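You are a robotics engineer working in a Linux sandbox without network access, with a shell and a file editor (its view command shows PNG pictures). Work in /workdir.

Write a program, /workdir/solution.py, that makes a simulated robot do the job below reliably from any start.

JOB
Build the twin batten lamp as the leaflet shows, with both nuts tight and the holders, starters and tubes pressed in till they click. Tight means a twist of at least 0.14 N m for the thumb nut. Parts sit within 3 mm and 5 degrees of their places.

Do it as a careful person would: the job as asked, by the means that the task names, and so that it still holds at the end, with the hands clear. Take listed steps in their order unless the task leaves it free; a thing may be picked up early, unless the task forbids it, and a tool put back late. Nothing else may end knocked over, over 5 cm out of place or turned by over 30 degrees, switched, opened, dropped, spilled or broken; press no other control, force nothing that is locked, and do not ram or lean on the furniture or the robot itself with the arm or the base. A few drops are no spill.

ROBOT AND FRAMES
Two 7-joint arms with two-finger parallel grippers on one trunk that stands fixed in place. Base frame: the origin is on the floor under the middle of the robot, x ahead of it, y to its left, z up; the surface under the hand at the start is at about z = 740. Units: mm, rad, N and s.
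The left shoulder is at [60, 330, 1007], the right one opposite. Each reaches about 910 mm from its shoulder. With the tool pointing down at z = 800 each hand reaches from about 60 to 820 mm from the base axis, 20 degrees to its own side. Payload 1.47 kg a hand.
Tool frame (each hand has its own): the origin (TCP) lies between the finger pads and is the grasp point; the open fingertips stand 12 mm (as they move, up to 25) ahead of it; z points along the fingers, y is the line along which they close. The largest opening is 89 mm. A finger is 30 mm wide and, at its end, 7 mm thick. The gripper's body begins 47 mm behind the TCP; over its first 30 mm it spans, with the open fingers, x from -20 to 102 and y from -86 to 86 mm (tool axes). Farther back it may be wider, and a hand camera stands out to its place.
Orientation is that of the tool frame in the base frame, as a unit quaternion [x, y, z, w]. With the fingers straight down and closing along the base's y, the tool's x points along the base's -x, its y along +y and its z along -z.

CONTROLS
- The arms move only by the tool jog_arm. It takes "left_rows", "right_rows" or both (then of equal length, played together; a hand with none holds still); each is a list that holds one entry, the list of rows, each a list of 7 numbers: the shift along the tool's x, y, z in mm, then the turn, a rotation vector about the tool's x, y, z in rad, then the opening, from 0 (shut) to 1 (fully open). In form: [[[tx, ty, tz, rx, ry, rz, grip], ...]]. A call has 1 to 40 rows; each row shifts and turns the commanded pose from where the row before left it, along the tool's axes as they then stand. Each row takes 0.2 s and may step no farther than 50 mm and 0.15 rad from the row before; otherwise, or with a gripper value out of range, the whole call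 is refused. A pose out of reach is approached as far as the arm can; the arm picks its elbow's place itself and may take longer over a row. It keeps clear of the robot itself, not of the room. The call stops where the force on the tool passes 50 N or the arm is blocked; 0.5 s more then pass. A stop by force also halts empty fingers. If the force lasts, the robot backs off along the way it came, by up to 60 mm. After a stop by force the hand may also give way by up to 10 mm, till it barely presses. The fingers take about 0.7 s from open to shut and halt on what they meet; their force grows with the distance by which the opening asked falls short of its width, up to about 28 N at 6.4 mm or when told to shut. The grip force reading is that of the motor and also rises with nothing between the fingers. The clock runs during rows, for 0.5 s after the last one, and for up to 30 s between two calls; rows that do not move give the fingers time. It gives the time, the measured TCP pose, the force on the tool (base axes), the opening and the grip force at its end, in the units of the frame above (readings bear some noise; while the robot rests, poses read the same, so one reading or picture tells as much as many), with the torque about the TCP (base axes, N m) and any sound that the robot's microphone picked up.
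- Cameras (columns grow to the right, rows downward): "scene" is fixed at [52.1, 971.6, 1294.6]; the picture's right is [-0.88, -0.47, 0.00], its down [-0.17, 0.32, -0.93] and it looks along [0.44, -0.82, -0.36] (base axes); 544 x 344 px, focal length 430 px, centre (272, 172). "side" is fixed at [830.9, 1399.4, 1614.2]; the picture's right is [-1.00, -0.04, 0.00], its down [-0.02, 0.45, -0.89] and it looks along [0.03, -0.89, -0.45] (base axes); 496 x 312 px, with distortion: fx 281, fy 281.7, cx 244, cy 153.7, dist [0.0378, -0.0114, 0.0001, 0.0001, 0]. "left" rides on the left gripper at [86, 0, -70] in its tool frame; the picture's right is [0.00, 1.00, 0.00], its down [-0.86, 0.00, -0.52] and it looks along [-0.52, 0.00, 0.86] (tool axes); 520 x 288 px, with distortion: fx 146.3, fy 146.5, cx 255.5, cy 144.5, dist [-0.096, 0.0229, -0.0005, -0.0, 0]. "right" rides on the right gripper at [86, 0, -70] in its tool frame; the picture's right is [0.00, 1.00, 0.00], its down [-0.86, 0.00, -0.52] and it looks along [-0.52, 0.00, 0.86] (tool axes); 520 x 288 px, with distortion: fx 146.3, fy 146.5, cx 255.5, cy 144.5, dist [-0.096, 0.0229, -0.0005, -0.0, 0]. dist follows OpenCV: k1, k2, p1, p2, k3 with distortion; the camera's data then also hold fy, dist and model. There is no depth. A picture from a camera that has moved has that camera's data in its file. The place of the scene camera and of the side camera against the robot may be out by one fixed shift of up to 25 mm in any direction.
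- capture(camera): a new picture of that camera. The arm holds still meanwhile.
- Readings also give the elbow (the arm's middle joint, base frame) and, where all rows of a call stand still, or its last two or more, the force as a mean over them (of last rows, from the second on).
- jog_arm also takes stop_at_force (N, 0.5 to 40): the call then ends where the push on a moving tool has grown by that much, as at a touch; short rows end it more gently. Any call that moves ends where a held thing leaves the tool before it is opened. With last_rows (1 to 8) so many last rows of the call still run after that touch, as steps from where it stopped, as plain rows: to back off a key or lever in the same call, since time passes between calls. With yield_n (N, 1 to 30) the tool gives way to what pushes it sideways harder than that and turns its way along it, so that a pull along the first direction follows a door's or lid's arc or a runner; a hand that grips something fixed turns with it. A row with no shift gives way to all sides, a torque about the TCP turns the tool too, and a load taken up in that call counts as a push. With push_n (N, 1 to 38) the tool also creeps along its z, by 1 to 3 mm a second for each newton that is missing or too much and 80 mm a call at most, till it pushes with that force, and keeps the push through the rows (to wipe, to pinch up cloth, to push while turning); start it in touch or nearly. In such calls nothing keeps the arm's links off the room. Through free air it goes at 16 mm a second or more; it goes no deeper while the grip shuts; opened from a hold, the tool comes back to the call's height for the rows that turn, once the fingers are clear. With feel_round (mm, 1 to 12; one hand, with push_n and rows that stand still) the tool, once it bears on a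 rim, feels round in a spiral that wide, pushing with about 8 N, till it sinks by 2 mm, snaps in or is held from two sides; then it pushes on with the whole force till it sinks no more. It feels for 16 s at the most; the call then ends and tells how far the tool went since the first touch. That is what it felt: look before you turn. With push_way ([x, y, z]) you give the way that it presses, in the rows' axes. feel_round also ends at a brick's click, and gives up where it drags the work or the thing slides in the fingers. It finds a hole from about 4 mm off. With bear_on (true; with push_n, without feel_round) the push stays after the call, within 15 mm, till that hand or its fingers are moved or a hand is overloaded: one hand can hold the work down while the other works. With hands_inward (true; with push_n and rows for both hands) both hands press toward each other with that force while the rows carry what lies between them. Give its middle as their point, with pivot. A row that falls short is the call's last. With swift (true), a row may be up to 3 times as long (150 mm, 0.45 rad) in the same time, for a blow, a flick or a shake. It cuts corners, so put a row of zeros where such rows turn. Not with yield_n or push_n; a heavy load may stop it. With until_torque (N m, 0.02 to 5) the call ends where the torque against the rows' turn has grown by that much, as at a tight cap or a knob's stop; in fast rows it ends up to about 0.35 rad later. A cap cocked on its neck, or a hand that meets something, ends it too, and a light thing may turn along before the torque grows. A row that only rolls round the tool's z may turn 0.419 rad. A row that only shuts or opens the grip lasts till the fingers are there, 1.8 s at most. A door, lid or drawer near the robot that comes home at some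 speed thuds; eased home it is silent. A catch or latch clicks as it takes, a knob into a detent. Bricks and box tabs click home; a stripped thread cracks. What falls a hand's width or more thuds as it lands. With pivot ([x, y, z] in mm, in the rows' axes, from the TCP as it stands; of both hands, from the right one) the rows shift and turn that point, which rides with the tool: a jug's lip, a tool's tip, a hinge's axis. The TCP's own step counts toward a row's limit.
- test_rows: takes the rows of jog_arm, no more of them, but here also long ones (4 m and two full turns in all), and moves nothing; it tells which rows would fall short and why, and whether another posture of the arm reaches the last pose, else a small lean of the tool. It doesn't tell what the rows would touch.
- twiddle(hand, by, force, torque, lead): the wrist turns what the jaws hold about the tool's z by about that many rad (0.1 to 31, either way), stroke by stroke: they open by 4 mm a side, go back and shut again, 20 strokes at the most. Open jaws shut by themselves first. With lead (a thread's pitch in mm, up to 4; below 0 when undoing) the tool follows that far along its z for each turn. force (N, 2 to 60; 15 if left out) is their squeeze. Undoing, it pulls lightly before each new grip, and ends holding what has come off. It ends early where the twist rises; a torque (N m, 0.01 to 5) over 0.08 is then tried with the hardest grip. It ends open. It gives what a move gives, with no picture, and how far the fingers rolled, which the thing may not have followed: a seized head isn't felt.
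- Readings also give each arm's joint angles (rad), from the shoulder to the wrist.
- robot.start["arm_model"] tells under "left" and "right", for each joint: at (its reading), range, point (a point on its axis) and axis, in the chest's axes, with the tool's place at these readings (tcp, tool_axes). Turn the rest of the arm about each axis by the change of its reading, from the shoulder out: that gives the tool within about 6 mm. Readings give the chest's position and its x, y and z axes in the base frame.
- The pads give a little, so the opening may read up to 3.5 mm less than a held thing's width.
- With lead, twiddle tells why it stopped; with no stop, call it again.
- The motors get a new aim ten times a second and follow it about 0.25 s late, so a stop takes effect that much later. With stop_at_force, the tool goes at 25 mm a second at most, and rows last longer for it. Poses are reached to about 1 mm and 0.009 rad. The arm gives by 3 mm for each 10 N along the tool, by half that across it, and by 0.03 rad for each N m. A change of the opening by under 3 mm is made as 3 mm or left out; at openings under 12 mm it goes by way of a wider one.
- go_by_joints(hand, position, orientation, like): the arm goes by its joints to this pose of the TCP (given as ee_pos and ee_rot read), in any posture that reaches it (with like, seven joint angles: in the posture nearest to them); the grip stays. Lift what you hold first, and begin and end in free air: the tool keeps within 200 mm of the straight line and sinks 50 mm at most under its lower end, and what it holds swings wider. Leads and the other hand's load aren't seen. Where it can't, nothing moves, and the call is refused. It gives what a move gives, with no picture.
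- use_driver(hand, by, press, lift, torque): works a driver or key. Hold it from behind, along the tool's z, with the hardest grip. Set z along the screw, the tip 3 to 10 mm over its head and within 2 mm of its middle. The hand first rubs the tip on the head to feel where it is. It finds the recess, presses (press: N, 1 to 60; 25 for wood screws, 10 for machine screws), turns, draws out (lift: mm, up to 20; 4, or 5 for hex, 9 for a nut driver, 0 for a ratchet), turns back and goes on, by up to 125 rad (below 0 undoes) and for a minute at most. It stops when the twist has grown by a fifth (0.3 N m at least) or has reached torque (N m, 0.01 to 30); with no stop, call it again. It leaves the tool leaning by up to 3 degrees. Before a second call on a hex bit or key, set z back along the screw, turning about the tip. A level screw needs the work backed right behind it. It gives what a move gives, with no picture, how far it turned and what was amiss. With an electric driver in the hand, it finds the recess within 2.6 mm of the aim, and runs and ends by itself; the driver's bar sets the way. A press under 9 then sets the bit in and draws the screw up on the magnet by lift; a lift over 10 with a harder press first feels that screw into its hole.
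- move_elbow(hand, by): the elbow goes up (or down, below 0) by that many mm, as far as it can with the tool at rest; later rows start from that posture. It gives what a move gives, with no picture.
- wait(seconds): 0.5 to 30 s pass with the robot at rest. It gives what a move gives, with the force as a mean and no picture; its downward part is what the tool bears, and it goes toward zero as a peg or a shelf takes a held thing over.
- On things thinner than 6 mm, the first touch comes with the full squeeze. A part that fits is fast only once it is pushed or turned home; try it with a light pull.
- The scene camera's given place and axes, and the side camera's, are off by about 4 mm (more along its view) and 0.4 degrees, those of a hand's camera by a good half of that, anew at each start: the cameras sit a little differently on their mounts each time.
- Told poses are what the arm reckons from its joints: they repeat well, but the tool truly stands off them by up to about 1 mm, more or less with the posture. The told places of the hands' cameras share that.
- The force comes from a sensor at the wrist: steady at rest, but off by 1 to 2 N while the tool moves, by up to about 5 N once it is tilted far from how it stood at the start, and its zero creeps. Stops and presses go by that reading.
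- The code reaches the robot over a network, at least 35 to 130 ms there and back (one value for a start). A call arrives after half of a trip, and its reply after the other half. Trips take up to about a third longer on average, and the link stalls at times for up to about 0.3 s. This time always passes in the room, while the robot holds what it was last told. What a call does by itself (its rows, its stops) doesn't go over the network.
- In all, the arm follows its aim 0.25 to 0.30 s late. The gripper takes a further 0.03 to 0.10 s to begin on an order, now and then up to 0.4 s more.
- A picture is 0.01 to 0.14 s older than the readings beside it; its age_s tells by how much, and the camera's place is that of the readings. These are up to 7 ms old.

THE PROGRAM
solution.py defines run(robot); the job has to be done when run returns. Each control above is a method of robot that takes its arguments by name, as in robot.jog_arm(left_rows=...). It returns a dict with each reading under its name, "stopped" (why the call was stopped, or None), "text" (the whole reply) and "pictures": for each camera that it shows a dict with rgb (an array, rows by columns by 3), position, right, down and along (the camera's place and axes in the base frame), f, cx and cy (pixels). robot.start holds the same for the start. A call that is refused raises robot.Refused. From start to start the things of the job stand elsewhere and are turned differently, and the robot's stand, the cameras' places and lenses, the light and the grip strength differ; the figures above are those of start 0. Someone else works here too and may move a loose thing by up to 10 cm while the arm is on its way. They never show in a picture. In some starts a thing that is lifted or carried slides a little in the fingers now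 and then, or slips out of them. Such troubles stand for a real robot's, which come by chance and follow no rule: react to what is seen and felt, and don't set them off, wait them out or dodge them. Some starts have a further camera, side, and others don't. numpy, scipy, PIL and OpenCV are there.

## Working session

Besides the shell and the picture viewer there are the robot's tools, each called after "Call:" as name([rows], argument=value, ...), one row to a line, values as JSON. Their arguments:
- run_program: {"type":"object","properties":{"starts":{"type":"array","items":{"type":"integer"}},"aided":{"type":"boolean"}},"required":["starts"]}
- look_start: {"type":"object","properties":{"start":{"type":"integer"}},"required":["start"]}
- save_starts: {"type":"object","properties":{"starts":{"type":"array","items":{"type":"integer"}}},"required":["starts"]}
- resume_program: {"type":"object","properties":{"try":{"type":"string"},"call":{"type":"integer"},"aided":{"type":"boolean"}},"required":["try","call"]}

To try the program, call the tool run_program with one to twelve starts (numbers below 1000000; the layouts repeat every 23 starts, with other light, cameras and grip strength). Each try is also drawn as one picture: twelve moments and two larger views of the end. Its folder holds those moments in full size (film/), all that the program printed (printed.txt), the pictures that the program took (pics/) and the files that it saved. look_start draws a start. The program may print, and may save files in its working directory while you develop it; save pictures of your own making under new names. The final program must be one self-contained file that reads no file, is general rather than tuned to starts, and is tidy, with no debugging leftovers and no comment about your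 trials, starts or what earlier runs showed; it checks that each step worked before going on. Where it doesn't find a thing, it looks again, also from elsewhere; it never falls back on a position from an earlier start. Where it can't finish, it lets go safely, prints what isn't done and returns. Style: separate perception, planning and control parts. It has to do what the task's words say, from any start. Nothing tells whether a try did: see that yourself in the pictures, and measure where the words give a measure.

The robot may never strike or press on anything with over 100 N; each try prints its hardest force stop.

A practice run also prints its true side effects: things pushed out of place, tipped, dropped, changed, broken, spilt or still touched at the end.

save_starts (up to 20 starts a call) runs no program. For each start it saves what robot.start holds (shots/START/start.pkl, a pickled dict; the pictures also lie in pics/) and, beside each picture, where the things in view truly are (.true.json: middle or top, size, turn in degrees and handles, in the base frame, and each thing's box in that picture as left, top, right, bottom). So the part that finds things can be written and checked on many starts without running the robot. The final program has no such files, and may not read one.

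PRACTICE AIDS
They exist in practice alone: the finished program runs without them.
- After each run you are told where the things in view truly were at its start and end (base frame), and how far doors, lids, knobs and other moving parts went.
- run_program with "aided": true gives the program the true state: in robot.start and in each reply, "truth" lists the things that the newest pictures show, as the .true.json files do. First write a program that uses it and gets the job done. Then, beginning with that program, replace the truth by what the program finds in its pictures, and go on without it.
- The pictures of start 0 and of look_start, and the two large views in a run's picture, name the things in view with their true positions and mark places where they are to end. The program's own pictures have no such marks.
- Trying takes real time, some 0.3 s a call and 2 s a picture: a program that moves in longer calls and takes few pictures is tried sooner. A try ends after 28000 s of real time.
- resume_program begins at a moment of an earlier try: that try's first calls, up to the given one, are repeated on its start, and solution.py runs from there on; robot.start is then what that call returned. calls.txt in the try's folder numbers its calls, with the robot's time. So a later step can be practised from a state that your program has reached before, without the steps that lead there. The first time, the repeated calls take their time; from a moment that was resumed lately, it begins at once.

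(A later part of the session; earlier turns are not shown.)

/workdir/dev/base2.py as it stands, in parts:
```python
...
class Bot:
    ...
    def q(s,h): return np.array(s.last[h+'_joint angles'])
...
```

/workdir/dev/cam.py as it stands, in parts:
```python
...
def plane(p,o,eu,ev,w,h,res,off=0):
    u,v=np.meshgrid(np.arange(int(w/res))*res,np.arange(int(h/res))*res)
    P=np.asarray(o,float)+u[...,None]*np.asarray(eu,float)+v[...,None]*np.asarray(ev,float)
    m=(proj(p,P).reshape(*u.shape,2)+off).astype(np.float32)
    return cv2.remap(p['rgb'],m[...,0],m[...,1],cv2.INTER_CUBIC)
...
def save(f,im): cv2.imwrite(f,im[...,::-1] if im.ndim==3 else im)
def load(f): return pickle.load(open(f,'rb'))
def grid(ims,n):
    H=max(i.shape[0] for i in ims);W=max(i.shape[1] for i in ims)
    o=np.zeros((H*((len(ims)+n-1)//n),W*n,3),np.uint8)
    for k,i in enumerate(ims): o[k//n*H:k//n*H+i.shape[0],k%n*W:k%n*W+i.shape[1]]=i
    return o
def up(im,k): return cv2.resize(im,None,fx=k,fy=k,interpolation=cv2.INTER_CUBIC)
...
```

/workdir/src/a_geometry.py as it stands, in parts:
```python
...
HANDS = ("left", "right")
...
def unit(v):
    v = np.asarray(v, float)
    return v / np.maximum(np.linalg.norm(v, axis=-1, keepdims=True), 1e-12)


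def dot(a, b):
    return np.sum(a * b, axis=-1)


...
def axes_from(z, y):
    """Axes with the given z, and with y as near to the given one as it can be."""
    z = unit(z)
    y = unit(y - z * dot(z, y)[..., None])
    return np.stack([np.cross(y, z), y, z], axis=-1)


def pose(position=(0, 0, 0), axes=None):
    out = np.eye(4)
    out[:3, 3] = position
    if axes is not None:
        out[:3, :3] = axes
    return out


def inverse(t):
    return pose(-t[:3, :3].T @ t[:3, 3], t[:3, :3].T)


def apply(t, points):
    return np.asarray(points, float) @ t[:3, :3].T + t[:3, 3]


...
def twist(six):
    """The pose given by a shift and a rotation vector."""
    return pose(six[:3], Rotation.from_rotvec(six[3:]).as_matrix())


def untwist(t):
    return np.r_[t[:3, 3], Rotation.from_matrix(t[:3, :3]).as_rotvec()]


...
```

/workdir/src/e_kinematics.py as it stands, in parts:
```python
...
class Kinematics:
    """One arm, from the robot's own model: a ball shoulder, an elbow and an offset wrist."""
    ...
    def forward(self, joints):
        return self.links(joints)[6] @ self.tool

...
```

```bash
cd /workdir; head -36 runs/005_start0/printed.txt | cut -c1-230
```

```text
go left [250. 560. 980.] dt 4.5 err [ 0.025 -0.282  0.     0.004 -0.    -0.003] q [ 0.189 -0.96  -0.799  2.5   -0.632  1.453  0.616] dq 0.04 (None, [])
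go right [ 250. -560.  980.] dt 4.3 err [-0.141  0.012  0.2   -0.002  0.001 -0.002] q [ 0.189 -0.958 -0.798  2.5   -0.631  1.452  0.616] dq 0.041 (None, [])
go left [515.94   60.    908.504] dt 3.5 err [ 0.06   0.5   -0.096  0.     0.002  0.002] q [ 2.575 -0.766 -1.754  1.84  -0.801  1.252  1.066] dq 0.007 (None, [])
w t 13.5 p [515.9, 59.8, 908.5] F [-0.3, 0.2, 0.0] T [-0.02, -0.04, -0.01] open 88.7 0.1 elb [264.0, 397.9, 1212.9] (None, []) {}
go left [545.    137.596 883.939] dt 3.0 err [-0.004 -0.4    0.439  0.    -0.003  0.   ] q [ 2.461 -0.627 -1.905  1.921 -0.673  1.094 -0.734] dq 0.03 (None, [])
w t 17.7 p [545.3, 137.3, 883.7] F [-0.3, 0.0, -0.1] T [0.0, -0.04, -0.01] open 88.7 0.1 elb [238.9, 413.1, 1230.1] (None, []) {}
go left [545.    102.404 883.939] dt 4.6 err [ 0.096  0.5   -0.561 -0.001  0.001 -0.001] q [ 2.561 -0.693 -1.906  1.856 -0.726  1.14   2.491] dq 0.019 (None, [])
w t 23.5 p [545.5, 102.7, 884.4] F [-0.1, 0.3, -0.1] T [-0.04, -0.02, -0.01] open 88.7 0.0 elb [252.0, 394.9, 1225.1] (None, []) {}
go left [562.329 123.056 883.939] dt 6.1 err [ 0.003  0.147  0.239 -0.002  0.002 -0.002] q [ 2.552 -0.691 -1.943  1.824 -0.712  1.14  -2.109] dq 0.047 (None, [])
w t 30.8 p [562.3, 123.1, 883.8] F [-0.3, -0.1, -0.2] T [0.02, -0.04, 0.0] open 88.7 0.1 elb [260.2, 409.0, 1213.1] (None, []) {}
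go left [480.048 170.    816.127] dt 4.6 err [ 0.237 -0.3    0.091 -0.002 -0.001 -0.   ] q [ 2.25  -0.303 -1.919  2.464 -0.888  0.465  1.066] dq 0.02 (None, [])
w t 36.6 p [480.4, 170.1, 816.2] F [-0.1, -0.1, 0.0] T [0.01, 0.0, 0.01] open 88.7 0.1 elb [166.1, 385.0, 1280.0] (None, []) {}
go left [545.    121.641 806.213] dt 6.0 err [ 0.12  -0.2   -0.591 -0.    -0.003  0.001] q [-1.932 -0.735  2.345  1.763  0.139  1.048  1.991] dq 0.077 (None, [])
w t 43.9 p [544.5, 121.6, 806.7] F [-0.2, 0.3, -0.1] T [-0.04, -0.04, -0.02] open 88.7 0.0 elb [166.9, 123.0, 1193.0] (None, []) {}
go left [545.    138.953 818.222] dt 1.6 err [ 0.181  0.4   -0.033  0.001 -0.004  0.001] q [-2.056 -1.047  2.576  1.315 -0.385  1.609  2.291] dq 0.12 (None, [])
w t 46.7 p [545.3, 138.6, 818.3] F [-0.1, 1.0, 0.1] T [-0.08, 0.01, -0.03] open 88.7 0.1 elb [201.8, 88.0, 1107.0] (None, []) {}
go left [605.752 180.712 833.873] dt 9.4 err [-0.491  0.206 -0.127  0.002 -0.002 -0.002] q [ 2.578 -0.762 -2.119  1.765 -0.744  1.055 -2.234] dq 0.064 (None, [])
w t 57.4 p [606.0, 180.6, 834.0] F [-0.3, 0.2, 0.0] T [-0.03, -0.04, 0.0] open 88.7 0.1 elb [275.1, 420.9, 1192.0] (None, []) {}
zero t 59.2 p [606.0, 180.6, 834.0] F [-0.5, 0.1, 0.0] T [-0.02, -0.08, 0.0] open 88.7 0.1 elb [275.1, 420.9, 1192.0] (None, []) {}
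zero t 60.8 p [606.0, 180.6, 834.0] F [-0.5, 0.3, 0.0] T [-0.04, -0.07, 0.0] open 88.7 0.1 elb [275.1, 420.9, 1192.0] (None, []) {}
zero t 62.5 p [606.0, 180.6, 834.0] F [-0.3, 0.3, 0.0] T [-0.05, -0.04, -0.01] open 88.7 0.1 elb [275.1, 420.9, 1192.0] (None, []) {}
up10 t 63.4 p [605.3, 180.7, 844.1] F [-0.3, 0.1, -0.2] T [0.0, -0.04, 0.0] open 88.7 0.0 elb [272.1, 421.1, 1195.1] (None, []) {}
up10 t 64.3 p [605.6, 180.7, 854.1] F [0.0, 0.6, -0.4] T [-0.06, 0.0, -0.01] open 88.7 0.0 elb [269.0, 421.0, 1198.0] (None, []) {}
up10 t 65.1 p [605.3, 181.0, 863.3] F [-0.3, -0.1, -0.1] T [0.01, -0.04, -0.01] open 88.7 0.0 elb [267.1, 421.1, 1201.0] (None, []) {}
up10 t 66.0 p [606.0, 180.8, 874.1] F [-0.4, 0.1, -0.3] T [-0.01, -0.08, -0.01] open 88.7 0.0 elb [263.0, 418.0, 1206.0] (None, []) {}
y.3 t 66.9 p [605.7, 180.4, 873.7] F [-0.5, 0.1, -0.1] T [-0.02, -0.08, -0.01] open 88.7 0.1 elb [263.0, 418.0, 1206.0] (None, []) {}
y.3 t 67.8 p [605.2, 181.5, 873.7] F [-0.4, -0.1, -0.2] T [0.01, -0.06, 0.0] open 88.7 0.1 elb [263.0, 418.0, 1206.0] (None, []) {}
y.3 t 68.6 p [605.2, 181.4, 873.6] F [-0.4, -0.1, -0.1] T [0.02, -0.05, -0.01] open 88.7 0.0 elb [263.0, 418.0, 1206.0] (None, []) {}
y.3 t 69.5 p [605.2, 181.3, 873.6] F [-0.3, 0.0, 0.0] T [0.01, -0.04, -0.01] open 88.7 0.0 elb [263.0, 418.0, 1206.0] (None, []) {}
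grip t 70.8 p [605.2, 181.3, 873.6] F [-0.4, -0.1, -0.2] T [0.01, -0.05, -0.01] open 60.0 0.2 elb [263.0, 418.0, 1206.0] (None, []) {}
grip t 72.2 p [605.2, 181.4, 873.6] F [-0.3, -0.1, -0.1] T [0.01, -0.05, -0.01] open 40.0 0.0 elb [263.0, 418.0, 1206.0] (None, []) {}
grip t 73.3 p [605.2, 181.4, 873.6] F [-0.4, -0.1, -0.2] T [0.01, -0.05, -0.01] open 24.1 0.1 elb [263.0, 418.0, 1206.0] (None, []) {}
grip t 74.5 p [605.2, 181.4, 873.6] F [-0.4, 0.1, -0.2] T [-0.01, -0.06, -0.01] open 11.9 0.1 elb [263.0, 418.0, 1206.0] (None, []) {}
grip t 75.7 p [606.2, 181.6, 873.7] F [-0.1, 0.0, 0.1] T [0.0, -0.01, -0.01] open 0.0 23.1 elb [263.0, 418.0, 1206.0] (None, []) {}
go left [516.048 475.    813.127] dt 3.4 err [-0.439 -0.3   -0.09   0.002 -0.001  0.002] q [ 1.77  -0.332 -2.154  2.407 -0.504  0.345  0.016] dq 0.042 (None, [])
go left [576.34  448.574 819.883] dt 2.8 err [-0.225  0.303 -0.317  0.     0.    -0.003] q [ 2.017 -0.666 -2.125  1.94  -0.707  0.943  1.641] dq 0.016 (None, [])
```

```bash
cd /workdir; cat >> dev/cam.py <<'E'
def ortho(p,c,w,h,res,ang=0,tick=10):
    a=np.radians(ang); eu=np.array([np.cos(a),np.sin(a),0]); ev=np.array([np.sin(a),-np.cos(a),0])
    im=plane(p,np.array(c,float)-eu*w/2-ev*h/2,eu,ev,w,h,res); g=im.copy()
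    for t in np.arange(-(w//2//tick)*tick,w/2,tick):
        x=int(round((t+w/2)/res)); cv2.line(g,(x,0),(x,9999),(255,0,0),1); cv2.putText(im,'%d'%t,(x,10),0,.33,(255,255,0),1); cv2.putText(g,'%d'%t,(x,10),0,.33,(255,255,0),1)
    for t in np.arange(-(h//2//tick)*tick,h/2,tick):
        y=int(round((t+h/2)/res)); cv2.line(g,(0,y),(9999,y),(255,0,0),1); cv2.putText(im,'%d'%t,(0,y),0,.33,(255,255,0),1); cv2.putText(g,'%d'%t,(0,y),0,.33,(255,255,0),1)
    return cv2.addWeighted(im,.75,g,.25,0)
E
python3 - <<'E'
import sys,glob; sys.path.insert(0,'dev')
from cam import *
L=lambda n,r=5:load(f'runs/00{r}_start0/cap_{n}.pkl')
a=ortho(L('left_tray4'),[545,160,766],200,170,.25,90)
b=ortho(L('h3_top',4),[421,-169,754],60,40,.08,91,5)
c=ortho(L('n1_0'),[617,371,763],60,40,.08,56,5)
d=ortho(L('tube_0'),[694,180,770],120,100,.16,90,10)
save('/tmp/a.png',grid([a,d,b,c],2))
E
```

```text
(no output)
```

View /tmp/a.png

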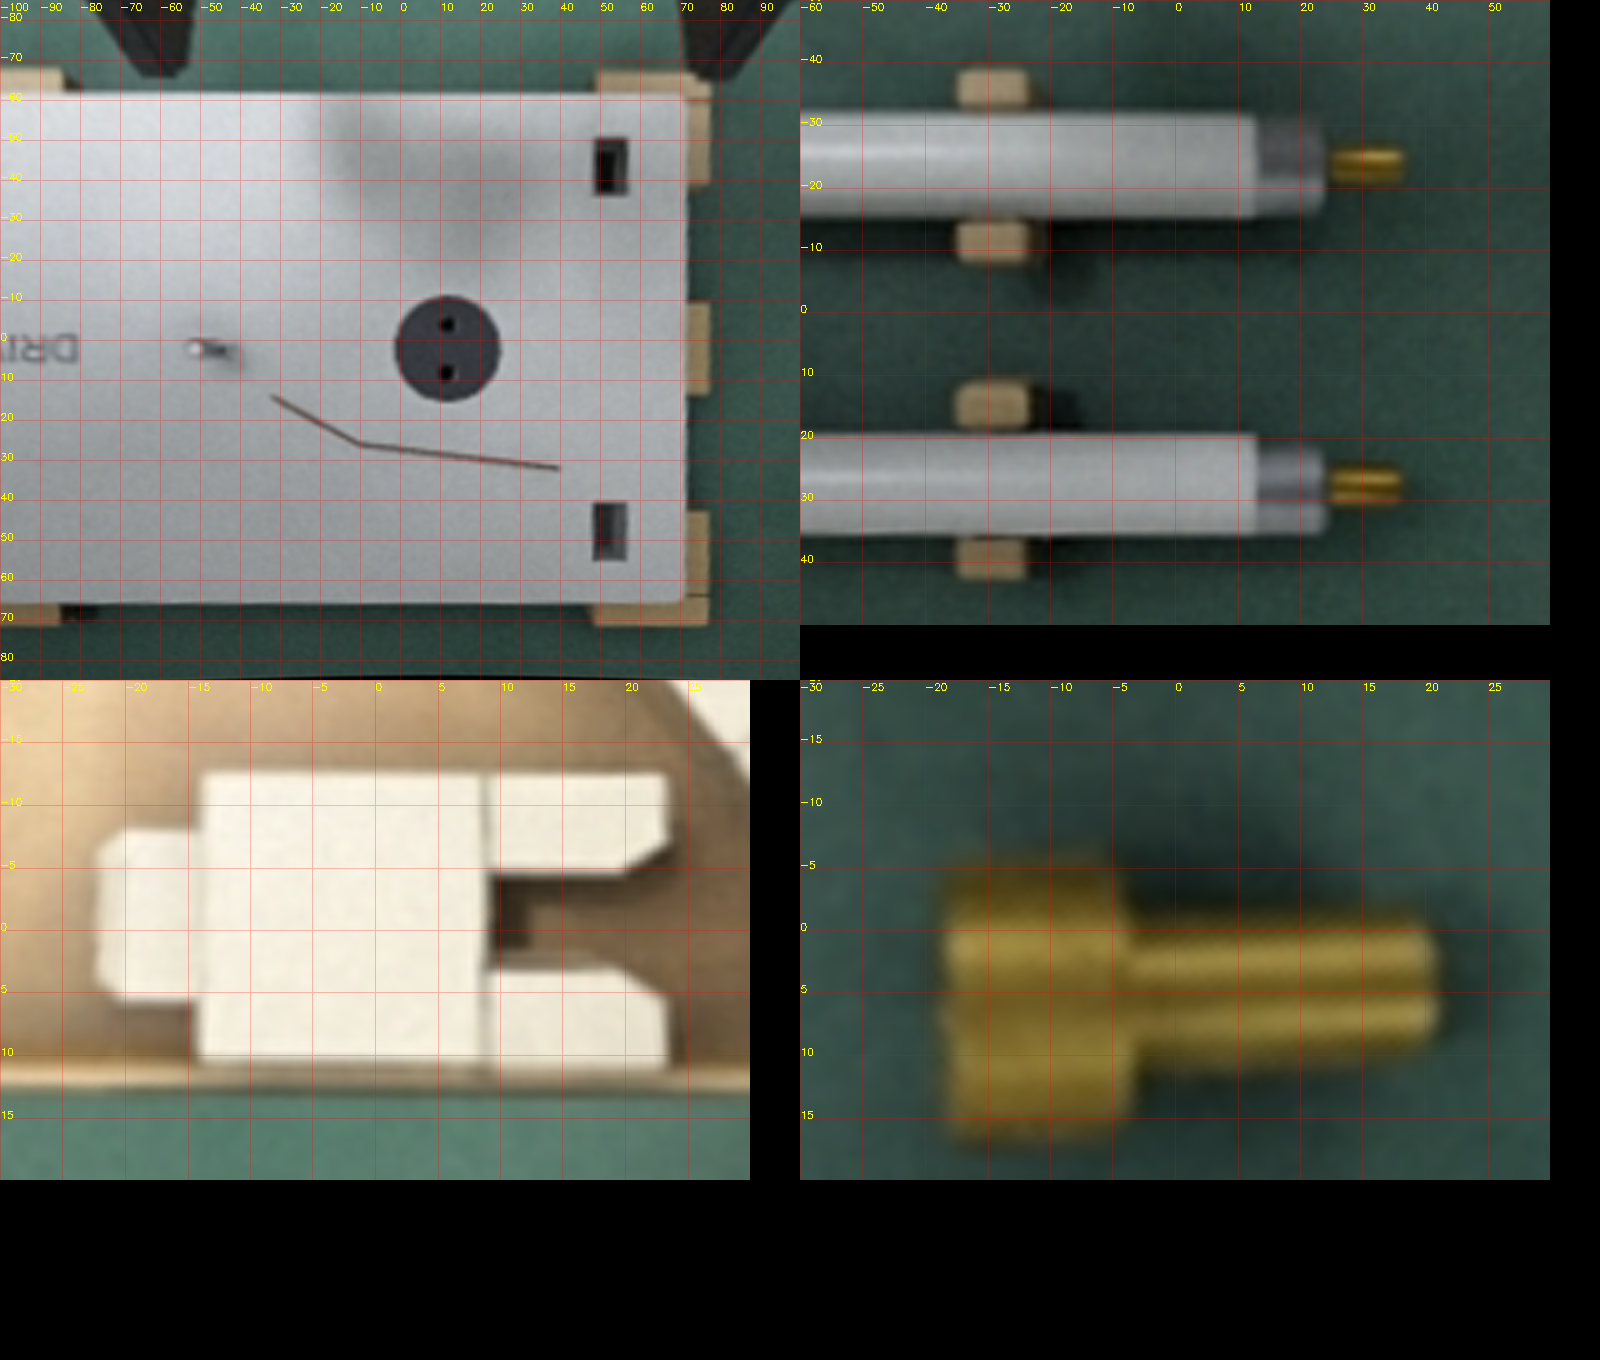

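```bash
cd /workdir; cat > src/b_shapes.py <<'E'

class Solid:
    """A convex body; tone names the colour channel in which it stands out."""

    def __init__(self, corners, tone=None):
        self.corners, self.tone = np.asarray(corners, float), tone
        self.hull = ConvexHull(self.corners)
        self.planes = np.unique(self.hull.equations.round(6), axis=0)

    def edge_points(self, spacing):
        """Points along the edges, each with its tangent and the normals of both faces."""
        hull, out = self.hull, []
        for i, neighbours in enumerate(hull.neighbors):
            for k, j in enumerate(neighbours):
                first, second = hull.equations[[i, j], :3]
                if j > i and first @ second < 0.9999:
                    a, b = self.corners[np.delete(hull.simplices[i], k)]
                    count = max(1, round(np.linalg.norm(b - a) / spacing))
                    out += [(a + (b - a) * (n + 0.5) / count, unit(b - a), first, second)
                            for n in range(count)]
        return np.array(out)

    def entry(self, eye, points):
        """Where the rays from the eye enter it (1 is at the points); inf if they miss."""
        rate = (points - eye) @ self.planes[:, :3].T + 1e-12
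        at = -(self.planes[:, :3] @ eye + self.planes[:, 3]) / rate
        enter = np.where(rate < 0, at, 0).max(axis=1)
        leave = np.where(rate > 0, at, np.inf).min(axis=1)
        return np.where(enter < leave, enter, np.inf)


class Mark:
    """A dark convex patch or hole in a level face, given by its corners."""

    def __init__(self, corners, tone):
        self.corners, self.tone = np.asarray(corners, float), tone

    def edge_points(self, spacing):
        out = []
        for a, b in zip(self.corners, np.roll(self.corners, -1, axis=0)):
            count = max(1, round(np.linalg.norm(b - a) / spacing))
            out += [(a + (b - a) * (n + 0.5) / count, unit(b - a), Z, Z) for n in range(count)]
        return np.array(out)


class Shape:
    """What a thing looks like: convex bodies and the marks on them."""

    def __init__(self, solids, marks=(), spacing=1.5):
        self.solids, self.marks = list(solids), list(marks)
        self.corners = np.vstack([s.corners for s in self.solids])
        self.edges = [s.edge_points(spacing) for s in self.solids]
        self.rims = [m.edge_points(1.5) for m in self.marks]

    def outline(self, eye):
        """The edges seen from the eye: points, the way to their darker side, and tones."""
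        out = []
        for solid, edges in zip(self.solids, self.edges):
            point, tangent, first, second = edges.transpose(1, 0, 2)
            rim = (dot(first, eye - point) > 0) != (dot(second, eye - point) > 0)
            point, away = point[rim], unit(np.cross(tangent, eye - point))[rim]
            away *= np.sign(dot(away, (first + second)[rim]))[:, None]
            others = [s for s in self.solids if s is not solid]
            free = np.isinf(first_entry(others, eye, point + 0.7 * away))
            if solid.tone:
                out.append((point[free], away[free], np.full(free.sum(), solid.tone)))
        for mark, edges in zip(self.marks, self.rims):
            point, away = edges[:, 0], unit(np.cross(edges[:, 1], eye - edges[:, 0]))
            away *= np.sign(dot(away, mark.corners.mean(axis=0) - point))[:, None]
            free = first_entry(self.solids, eye, point + 0.2 * Z) > 1
            out.append((point[free], away[free], np.full(free.sum(), mark.tone)))
        return [np.concatenate(column) for column in zip(*out)]


def first_entry(solids, eye, points):
    return np.min([np.full(len(points), np.inf)] + [s.entry(eye, points) for s in solids], axis=0)


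def rectangle(half_x, half_y, z, x=0.0, y=0.0):
    return np.array([(x + i * half_x, y + j * half_y, z)
                     for i, j in ((1, 1), (-1, 1), (-1, -1), (1, -1))])


def circle(radius, z, x=0.0, y=0.0):
    count = int(np.clip(4 * radius, 12, 36))
    angle = np.arange(count) * 2 * np.pi / count
    return np.c_[x + radius * np.cos(angle), y + radius * np.sin(angle), np.full(count, z)]


def block(half_x, half_y, low, high, tone=None, x=0.0, y=0.0):
    return Solid(np.vstack([rectangle(half_x, half_y, z, x, y) for z in (low, high)]), tone)


def turned(profile, tone=None, x=0.0, y=0.0):
    """A body of revolution about z from (radius, height) pairs."""
    return Solid(np.vstack([circle(radius, z, x, y) for radius, z in profile]), tone)

E
cat > dev/v0.py <<'E'
SLOT_X,SLOT_Y,SOCKET_Y,STUD_Y=46,153,112,52
def tray_shape(sx=SLOT_X,sy=SLOT_Y,ky=SOCKET_Y,a=7.3,b=4.3,r=13.2,hx=64,hy=172):
    marks=[Mark(rectangle(a,b,0,i*sx,j*sy),'pale') for i in(1,-1) for j in(1,-1)]+[Mark(circle(r,0,0,j*ky),'pale') for j in(1,-1)]
    return Shape([block(hx,hy,-.5,-.2,'pale')],marks,5)
class View:
    def __init__(s,p):
        s.p=p; s.rgb=p['rgb'].astype(np.float32); s.told=pose(p['position'],axes_from(p['along'],np.array(p['down']))); s.fix=np.eye(4); s.ch={}
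    @property
    def cam(s): return s.told@s.fix
    def pixels(s,c):
        p=s.p; z=np.maximum(c[:,2],1e-3); x=c[:,0]/z;y=c[:,1]/z;k1,k2,p1,p2,k3=p['dist'];r2=np.minimum(x*x+y*y,6);f=1+k1*r2+k2*r2*r2+k3*r2**3
        return np.c_[(x*f+2*p1*x*y+p2*(r2+2*x*x))*p['f']+p['cx'],(y*f+p1*(r2+2*y*y)+2*p2*x*y)*p['fy']+p['cy']]
    def channel(s,t):
        r,g,b=s.rgb.transpose(2,0,1)
        return {'pale':np.minimum(r,b),'green':g-(r+b)/2,'brass':(r+g)/2-b,'blue':b-r}[t].copy()
def edges(view,shape,T,reach):
    P,A,tone=shape.outline(inverse(T)[:3,3]); uv=view.pixels(apply(T,P))
    tg=np.cross(A,unit(P-inverse(T)[:3,3])); d=view.pixels(apply(T,P+.1*tg))-uv; n=unit(np.c_[d[:,1],-d[:,0]]); n*=np.sign(dot(n,view.pixels(apply(T,P+.1*A))-uv))[:,None]
    ok=(uv[:,0]>4)&(uv[:,0]<515)&(uv[:,1]>4)&(uv[:,1]<np.where(np.abs(np.abs(uv[:,0]-256)-75)<30,162,205))
    P,uv,n,tone=P[ok],uv[ok],n[ok],tone[ok]
    st=np.arange(-reach-1,reach+1.01,.25); g=(uv[:,None]+n[:,None]*st[None,:,None]).astype(np.float32); prof=np.zeros(g.shape[:2])
    for t in set(tone): prof[tone==t]=cv2.remap(view.channel(t),g[tone==t,:,0],g[tone==t,:,1],cv2.INTER_CUBIC,borderMode=cv2.BORDER_REPLICATE)
    sl=-ndimage.gaussian_filter1d(prof,2.4,axis=1,order=1,mode='nearest')*4
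    pk=(sl[:,1:-1]>=sl[:,2:])&(sl[:,1:-1]>sl[:,:-2]); k=np.argmax(pk*sl[:,1:-1]*np.exp(-.5*(st[1:-1]/reach)**2),1)+1; i=np.arange(len(k))
    a,b,c=sl[i,k-1],sl[i,k],sl[i,k+1]; off=st[k]+.25*np.clip(.5*(a-c)/(a-2*b+c-1e-9),-1,1)
    return P,uv+n*off[:,None],n,np.clip(b/12,0,1)*pk[i,k-1]
def fit(shape,views,place,x,sig,reaches,post=lambda x,uv:uv):
    x=np.array(x,float);x0=x.copy()
    for reach in reaches:
        E=[edges(v,shape,place(x,i),reach) for i,v in enumerate(views)]
        res=lambda x:np.concatenate([dot(post(x,v.pixels(apply(place(x,i),e[0])))-e[1],e[2]) for i,(v,e) in enumerate(zip(views,E))])
        w0=np.concatenate([e[3] for e in E]); r=res(x); J=np.array([(res(x+d*1e-4)-r)/1e-4 for d in np.eye(len(x))]).T; dx=0*x
        for _ in range(5):
            w=w0/(1+((r+J@dx)/(.25*reach))**2)**2
            dx=-np.linalg.solve(J.T@(w[:,None]*J)+np.diag(1/np.square(sig)),J.T@(w*r)+(x-x0)/np.square(sig))
        x+=dx
    r=res(x); return x,r,w,E
def draw(view,shape,T,k=3,box=None):
    im=cv2.resize(view.p['rgb'],None,fx=k,fy=k,interpolation=cv2.INTER_CUBIC); P,_,_=shape.outline(inverse(T)[:3,3]); uv=view.pixels(apply(T,P))
    for u,v in uv:
        if abs(u)+abs(v)<3000: cv2.circle(im,(int(round((u+.5)*k-.5)),int(round((v+.5)*k-.5))),1 if k>4 else 0,(255,0,0),-1)
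    if box:
        c=((uv.min(0)+uv.max(0))/2*k).astype(int); im=cv2.copyMakeBorder(im,box,box,box,box,0)[c[1]:c[1]+2*box,c[0]:c[0]+2*box]
    return im
E
cat > dev/t_cal.py <<'E'
import sys; sys.path.insert(0,'dev')
from cam import *
exec(open('src/a_geometry.py').read()+open('src/b_shapes.py').read()+open('dev/v0.py').read())
np.set_printoptions(precision=4,suppress=True,linewidth=160)
L=lambda n,r=5:load(f'runs/00{r}_start0/cap_{n}.pkl')
FIX={}
for h,n in(('left',8),('right',6)):
    V=[View(L(f'{h}_tray{i}')) for i in range(n)]
    m=np.array([untwist(inverse(pose(v.p['read'][h+'_ee_pos'],Rotation.from_quat(v.p['read'][h+'_ee_rot']).as_matrix()))@v.told) for v in V]); print(twist(m.mean(0))[:3].ravel(),m.std(0))
    sh=tray_shape(); T0=pose([545,60,766])
    for v in V:
        x,r,w,E=fit(sh,[v],lambda x,i:inverse(v.cam)@T0@twist(x),np.zeros(6),[10,10,10,.1,.1,.1],[6,4,2,2]); print(x,np.sqrt((w*r*r).sum()/w.sum()).round(3),len(r))
    pl=lambda x,i:inverse(V[i].told@twist(x[6:12]))@T0@twist(x[:6])
    x,r,w,E=fit(sh,V,pl,np.zeros(12),[10,10,10,1e-5,1e-5,.1,5,5,5,.02,.02,.02],[6,4,2,2]); print('joint',x,np.sqrt((w*r*r).sum()/w.sum()))
    FIX[h]=twist(x[6:12])
    for v in V:
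        v.fix=FIX[h]
        y,r,w,E=fit(sh,[v],lambda x,i:inverse(v.cam)@T0@twist(x),np.zeros(6),[10,10,10,.1,.1,.1],[6,4,2,2]); print(y)
    pl=lambda x,i:inverse(V[i].cam)@T0@twist(x[5+6*i:11+6*i])
    c=np.array([255.5,144.5])
    x,r,w,E=fit(sh,V,pl,np.zeros(5+6*n),[.1,.1,9,9,.1]+[10,10,10,.1,.1,.1]*n,[4,2,2],lambda x,uv:c+(uv-c)*(1+x[:2]+x[4]*dot(uv-c,uv-c)[:,None]/146**2)+x[2:4]); print('intr',x[:5],np.sqrt((w*r*r).sum()/w.sum()))
pickle.dump(FIX,open('dev/fix0.pkl','wb'))
E
python3 dev/t_cal.py
```

```text
[  0.0003  -0.8558  -0.5172  85.5789   1.       0.0003   0.0002  -0.0013  -0.      -0.5172   0.8558 -70.7736] [0.7366 0.8595 0.3582 0.0008 0.0016 0.0005]
[ 1.7501 -0.2657 -1.0269 -0.0043  0.0009 -0.0008] 0.138 462
[ 0.2175 -1.5334 -0.6159  0.0001 -0.0001 -0.0029] 0.146 254
[ 0.3961  0.6618 -1.1943  0.0032 -0.0124 -0.0023] 0.127 357
[-0.2369 -0.2093 -1.6585  0.0069 -0.0012 -0.0003] 0.145 459
[ 1.8963 -0.229  -0.1165 -0.0033 -0.0009 -0.0016] 0.159 375
[ 0.4215  1.1428  1.9374 -0.0085 -0.0036 -0.0025] 0.113 202
[ 0.224   2.4435  2.091   0.0064  0.0007 -0.0036] 0.143 180
[-0.2757 -0.3079 -1.5873  0.0076  0.0036  0.0004] 0.134 249
joint [ 0.7369 -0.1508  2.0898  0.      0.      0.0018  0.6675  1.9557 -2.3208 -0.0022 -0.0032 -0.0048] 0.18515626033622978
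[0.808  0.0494 2.0961 0.0009 0.0031 0.0016]
[ 0.5105 -0.6546  2.3911  0.0023 -0.0053 -0.0005]
[ 0.38   -0.2238  2.0751  0.0011 -0.0073  0.0002]
[ 0.8101 -0.2057  1.7643  0.0021 -0.0042  0.0022]
[ 0.7673 -0.2645  2.1764  0.0011  0.0012  0.0021]
[ 1.0499 -0.8433  4.6328 -0.0103  0.0001  0.0019]
[ 1.1454 -0.7972  2.9586  0.0047  0.0007  0.0021]
[ 0.7436 -0.1716  1.9801  0.0028  0.0005  0.0028]
intr [-0.0048 -0.0045 -0.6556 -0.4483 -0.0022] 0.135783044551332
[  0.0003  -0.8557  -0.5175  85.5251   1.       0.0002   0.0002  -0.0065  -0.      -0.5175   0.8557 -70.2141] [0.2475 0.4591 0.2038 0.0005 0.0012 0.0005]
[-1.0946 -1.0692  1.0424 -0.0002  0.0015 -0.0036] 0.151 462
[ 1.6793 -1.0048  1.5034  0.0013 -0.0006 -0.0061] 0.159 255
[-0.8354  1.127   0.7659 -0.0014  0.0021 -0.0053] 0.156 355
[ 1.7354  1.0646  0.8071  0.0002 -0.0015 -0.0042] 0.157 458
[-0.74   -1.3849  0.5995  0.0012 -0.0021 -0.0036] 0.154 367
[-1.1759  0.673   1.6931  0.0078 -0.001  -0.0029] 0.124 200
joint [ 0.1973 -0.0334  1.9259  0.     -0.     -0.0033 -1.3673 -0.6147 -1.5174 -0.0003  0.0007 -0.0005] 0.16559017040381435
[ 0.1562  0.1893  2.0348 -0.0006  0.0018 -0.0028]
[ 0.385   0.2525  2.4843  0.001  -0.0007 -0.0053]
[ 0.3793 -0.1256  1.7816 -0.0012  0.0023 -0.0045]
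[ 0.2369  0.0512  1.8304  0.0004 -0.0019 -0.0035]
[ 0.1633 -0.0838  1.8262  0.0007 -0.0018 -0.0029]
[ 0.0475 -0.0585  3.1308  0.0078 -0.0004 -0.0023]
intr [-0.0059 -0.0057 -0.3918 -0.4053 -0.0032] 0.15071905850240297
```

```bash
cd /workdir; sed -i "s/+p\['cx'\],/+p['cx']-.5,/; s/+p\['cy'\]\]/+p['cy']-.5]/" dev/v0.py; cat > dev/t_cal2.py <<'E'
import sys,glob; sys.path.insert(0,'dev')
from cam import *
exec(open('src/a_geometry.py').read()+open('src/b_shapes.py').read()+open('dev/v0.py').read())
from scipy.optimize import least_squares
np.set_printoptions(precision=4,suppress=True,linewidth=160)
L=lambda n,r=5:load(f'runs/00{r}_start0/cap_{n}.pkl')
def mount(p,r,h): return inverse(pose(r[h+'_ee_pos'],Rotation.from_quat(r[h+'_ee_rot']).as_matrix()))@View(p).told
for i in range(8):
    p=L(f'left_tray{i}'); a=L(f'left_tray{i}a'); print(mount(p,p['read'],'left')[:3,2:].T.ravel(),mount(a,a['read'],'left')[:3,3],a['position']-p['position'])
for h in HANDS:
    M=np.array([mount(s['pictures'][h],s,h) for s in (load(f'shots/{n}/start.pkl') for n in range(23))]); print(M.mean(0)[:3].T.ravel(),M.std(0)[:3,2:].T.ravel())
print({(p['f'],p['cx'],p['cy'],tuple(p['dist'])) for n in range(23) for h in HANDS for p in [load(f'shots/{n}/start.pkl')['pictures'][h]]})
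FIX={}
for h,n in(('left',8),('right',6)):
    V=[View(L(f'{h}_tray{i}')) for i in range(n)]
    sh=tray_shape(); T0=pose([545,60,768]); XS=[];ES=[]
    for v in V:
        x,r,w,E=fit(sh,[v],lambda x,i:inverse(v.cam)@T0@twist(x),np.zeros(6),[10,10,10,.1,.1,.1],[6,4,2,2]); XS.append(x); k=w>.3; ES.append([e[k] for e in E[0]])
    def warp(P,d):
        P=P.copy(); s=np.sign(P); A=np.abs(P); out=P[:,2]<-.1; slot=~out&(A[:,1]>140); disc=~out&~slot
        A[out,:2]*=[1+d[0]/64,1+d[1]/172]
        A[slot,:2]=(A[slot,:2]-[46,153])*[1+d[4]/7.3,1+d[5]/4.3]+[46+d[2],153+d[3]]
        A[disc,:2]=(A[disc,:2]-[0,112])*(1+d[7]/13.2)+[0,112+d[6]]
        P=A*s; P[out,2]+=d[8]; P[disc,2]+=d[9]; return P
    c=np.array([255,144])
    def res(x):
        o=[]
        for i,(v,e) in enumerate(zip(V,ES)):
            uv=v.pixels(apply(inverse(v.told@twist(x[19:25])@twist(x[25+6*i:31+6*i]))@T0@twist(np.r_[x[15:18],0,0,x[18]]),warp(e[0],x[:10])))
            uv=c+(uv-c)*(1+x[10]+x[11]*dot(uv-c,uv-c)[:,None]/146**2)+x[12:14]
            o.append(dot(uv-e[1],e[2])+x[14])
        return np.r_[np.concatenate(o),x[25:]/np.tile([1,1,1,.003,.003,.003],n)*.5,x[:10]*.3]
    s=least_squares(res,np.zeros(25+6*n),x_scale='jac'); x=s.x
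    print(h,'dims',x[:10],'\nintr',x[10:15],'tray',x[15:19],'fix',x[19:25],np.sqrt(np.mean(s.fun**2)),'\n',x[25:].reshape(-1,6).std(0))
    pl=lambda x,i:inverse(V[i].told@twist(x[6:12]))@T0@twist(x[:6])
    x,r,w,E=fit(sh,V,pl,np.zeros(12),[10,10,10,1e-5,1e-5,.1,5,5,5,.02,.02,.02],[6,4,2,2]); print('joint',x,np.sqrt((w*r*r).sum()/w.sum()))
    FIX[h]=twist(x[6:12])
pickle.dump(FIX,open('dev/fix0.pkl','wb'))
E
python3 dev/t_cal2.py
```

```text
[ -0.5181  -0.0005   0.8553  85.844    1.2699 -70.6259] [ 85.8437   1.1285 -70.5285] [ 0.1 -0.3  0. ]
[ -0.5162   0.001    0.8565  86.9001   0.023  -70.8459] [ 86.9997   0.     -70.9464] [ 0.   0.2 -0.1]
[ -0.5174   0.0005   0.8557  84.4995  -0.2005 -70.2809] [ 84.6997  -0.1811 -70.1808] [-0.1  0.   0. ]
[ -0.5165  -0.0006   0.8563  85.6039  -1.2821 -70.4476] [ 85.6041  -1.2819 -70.5476] [0.  0.1 0. ]
[ -0.519   -0.0005   0.8548  85.9051   1.0623 -70.6484] [ 85.9051   1.0623 -70.6484] [-0.1  0.2 -0.1]
[ -0.5177  -0.001    0.8556  84.5147   0.4048 -70.9716] [ 84.5213   0.3048 -70.7482] [ 0.2  0.  -0.1]
[ -0.5174   0.0008   0.8557  85.4593  -0.148  -71.5434] [ 85.3     -0.0505 -71.8521] [0.  0.1 0.1]
[ -0.5156   0.0018   0.8569  85.9046  -1.1397 -70.8255] [ 86.1982  -1.2338 -70.8542] [0.1 0.1 0.2]
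[ -0.0003   1.       0.0001  -0.8558  -0.0002  -0.5173  -0.5173  -0.0002   0.8558  85.5796  -0.0295 -70.6194] [0.001  0.0009 0.0006 0.7226 0.6771 0.1829]
[ -0.0002   1.      -0.0001  -0.8559  -0.0002  -0.5171  -0.5171   0.       0.8559  85.7313   0.0612 -70.2565] [0.0007 0.001  0.0004 0.4236 0.3276 0.1237]
{(146.3, 255.5, 144.5, (np.float64(-0.096), np.float64(0.0229), np.float64(-0.0005), np.float64(-0.0), np.float64(0.0)))}
left dims [-0.0529 -0.1978  0.0605 -0.0696  0.1439  0.1322 -0.1113  0.2533  0.2775  0.3225] 
intr [-0.0042 -0.001  -0.1462 -0.5242  0.1569] tray [ 0.5079 -0.2766  0.1528 -0.0001] fix [ 0.0251  1.6661 -1.2852  0.0027 -0.0046 -0.0031] 0.12383664198035499 
 [0.1562 0.1915 0.3439 0.001  0.0007 0.0004]
joint [ 0.6954 -0.1341  0.0417  0.     -0.      0.0013  0.2107  1.7954 -2.1495  0.0003 -0.0041 -0.0042] 0.1768591355810476
right dims [0.0714 0.201  0.1202 0.2365 0.1701 0.193  0.1406 0.3108 0.1269 0.2689] 
intr [-0.0018 -0.0011  0.0363 -0.3826  0.2221] tray [-0.1083 -0.1162 -0.4364  0.0019] fix [-2.0574 -1.2325 -1.2931  0.0023  0.0022 -0.0051] 0.13237099046267845 
 [0.1276 0.1575 0.1566 0.0008 0.001  0.0005]
joint [ 0.1658 -0.0162  0.0271  0.     -0.     -0.0024 -1.8575 -0.7966 -1.4393  0.0019  0.0002 -0.0012] 0.16757615624572017
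```

```bash
cd /workdir; cat > dev/t_cal3.py <<'E'
import sys,glob; sys.path.insert(0,'dev')
from cam import *
exec(open('src/a_geometry.py').read()+open('src/b_shapes.py').read()+open('src/e_kinematics.py').read()+open('dev/v0.py').read())
np.set_printoptions(precision=2,suppress=True,linewidth=160)
import json
M=pose([86,0,-70],axes_from([-.5172,0,.8558],np.array([-.8558,0,-.5172])))
sh=tray_shape(a=7.4,b=4.4,r=13.4)
s0=load('shots/0/start.pkl');chest=pose([0,0,1007])
for h in HANDS:
  k=Kinematics(s0['arm_model'][h],chest)
  for f in sorted(glob.glob('runs/005_start0/cap_*[0-9].pkl')):
    p=load(f)
    if p['hand']!=h or 'fing' in f: continue
    r=p['read'];T=pose(r[h+'_ee_pos'],Rotation.from_quat(r[h+'_ee_rot']).as_matrix()); C=View(p).told@inverse(M)
    print(f[20:-4],T[:3,3],C[:3,3]-T[:3,3],1000*Rotation.from_matrix(C[:3,:3]@T[:3,:3].T).as_rotvec(),k.forward(np.array(r[h+'_joint angles']))[:3,3]-T[:3,3],r[h+'_joint angles'][0])
E
python3 dev/t_cal3.py
```

```text
drv_0 [350.9 385.8 825.3] [-0.44 -1.35  0.4 ] [-0.05 -0.39 -0.89] [-0.14 -0.09 -0.19] 1.463
drv_1 [411.7 359.7 831.5] [-0.44 -1.59  0.78] [-0.26 -0.09  0.9 ] [0.28 0.11 0.43] 0.731
drv_2 [411.3 412.5 831.9] [-0.16 -0.76  0.63] [-0.35 -0.13 -0.66] [-0.02 -0.38 -0.12] 0.752
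left_tray0 [515.9  59.8 908.5] [-0.23 -1.25  0.71] [0.8  1.   0.39] [ 0.71 -0.1   0.44] 2.576
left_tray1 [545.3 137.3 883.7] [-0.11 -0.99  0.74] [-1.21  1.04  0.15] [-0.06  0.21 -0.17] 2.452
left_tray2 [545.5 102.7 884.4] [-0.14 -1.52  0.3 ] [-0.25 -0.25  0.54] [-0.27 -0.13  0.01] 2.569
left_tray3 [562.3 123.1 883.8] [ 0.57 -1.23  0.38] [-1.15  0.61  0.47] [-0.18  0.22 -0.39] 2.532
left_tray4 [480.4 170.1 816.2] [-0.44 -1.    0.74] [ 0.48  2.03 -0.24] [0.15 0.78 0.09] 2.232
left_tray5 [544.5 121.6 806.7] [ 0.33 -1.81  0.29] [-0.56  1.15  0.92] [ 0.29 -0.29  0.24] -1.874
left_tray6 [545.3 138.6 818.3] [-0.09 -1.65  0.16] [-0.2  -0.2  -1.13] [-0.23 -0.41  0.43] -1.983
left_tray7 [606.  180.6 834. ] [ 0.12 -0.92  0.66] [1.02 2.16 1.29] [ 0.31 -0.24  0.72] 2.541
n0_0 [515.9 475.  813.4] [-0.25 -1.47  0.53] [ 0.15 -0.94  0.51] [0.43 0.05 0.14] 1.742
n0_1 [576.4 448.5 820.2] [ 0.01 -1.57  0.69] [ 0.32  0.99 -0.26] [0.32 0.88 0.45] 2.007
n0_2 [576.2 501.5 819.7] [ 0.29 -1.02  0.65] [-0.12  0.92  0.36] [-0.05  0.01  0.12] 1.939
n1_0 [552.1 371.1 812.9] [-0.54 -1.25  0.67] [ 0.31  0.66 -0.37] [-0.39 -0.16 -0.23] 1.976
n1_1 [612.5 344.6 820.3] [ 0.02 -1.38  0.31] [0.33 0.39 0.71] [-0.02 -0.71 -0.5 ] 2.267
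n1_2 [611.6 397.2 819.7] [ 0.38 -0.77  0.64] [ 0.32 -0.33 -0.43] [-0.1  -0.07 -0.03] 2.171
tube_0 [625.3 190.2 819.8] [-0.3  -1.38  0.4 ] [-0.13  1.52  0.28] [ 0.03 -1.17  0.33] 2.477
tube_1 [685.4 163.7 827. ] [-0.09 -1.63  0.66] [ 0.62 -0.86 -0.61] [-0.18 -0.75  0.4 ] -2.447
tube_2 [685.3 216.3 827. ] [-0.02 -0.72  0.52] [-0.54  0.4   0.2 ] [ 0.18  0.24 -0.2 ] 2.663
right_tray0 [516.   59.7 908.6] [-0.59  0.71  0.53] [-0.58  0.73  0.59] [-0.   -0.12  0.02] -1.672
right_tray1 [545.1 -17.5 883.5] [-0.09 -0.07  0.42] [-1.09  0.85 -0.32] [0.11 0.49 0.32] -1.707
right_tray2 [545.2  17.3 884. ] [-0.19  0.57  0.08] [-0.47 -0.18  0.73] [-0.02 -0.04 -0.26] -1.745
right_tray3 [562.   -3.3 884.4] [ 0.43  0.63 -0.05] [ 0.5   0.03 -0.38] [ 0.15  0.45 -0.17] -2.056
right_tray4 [479.8 -50.  816.4] [-0.79  0.36 -0.1 ] [ 0.72  1.43 -0.14] [-0.46 -0.13 -0.39] 2.578
right_tray5 [545.4  -2.  806.1] [-0.38  0.73  0.05] [-0.86  1.22  0.85] [0.09 0.05 0.27] -1.988
```

```bash
cd /workdir; cat > dev/t_m.py <<'E'
import sys,glob; sys.path.insert(0,'dev')
from cam import *
exec(open('src/a_geometry.py').read()+open('src/b_shapes.py').read()+open('dev/v0.py').read())
np.set_printoptions(precision=2,suppress=True,linewidth=160)
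FIX=load('dev/fix0.pkl')
def L(n,r=5,h=None):
    p=load(f'runs/00{r}_start0/cap_{n}.pkl'); return F(p,h or p['hand'])
def F(p,h):
    C=View(p).told@FIX[h]; p=dict(p); p.update(position=C[:3,3],right=C[:3,0],down=C[:3,1],along=C[:3,2]); return p
def O(p): q=dict(p); q['cx']-=.5;q['cy']-=.5; return q
if __name__=='__main__':
    st=load('shots/0/start.pkl')['pictures']
    a=ortho(O(L('right_tray2')),[560,-200,766],400,260,.5,90,20)
    b=ortho(O(L('rack_top',4,'right')),[580,-240,766],130,84,.1625,91,5)
    c=up(L('drv_0')['rgb'][30:190,135:380],3.25)
    d=up(L('drv_1')['rgb'][40:200,135:380],3.25)
    e=up(L('fing24')['rgb'][120:280,135:380],3.25)
    f=up(L('fing0')['rgb'][120:280,135:380],3.25)
    save('/tmp/a.png',grid([a,b,c,d,e,f],2))
E
python3 dev/t_m.py
```

```text
(no output)
```

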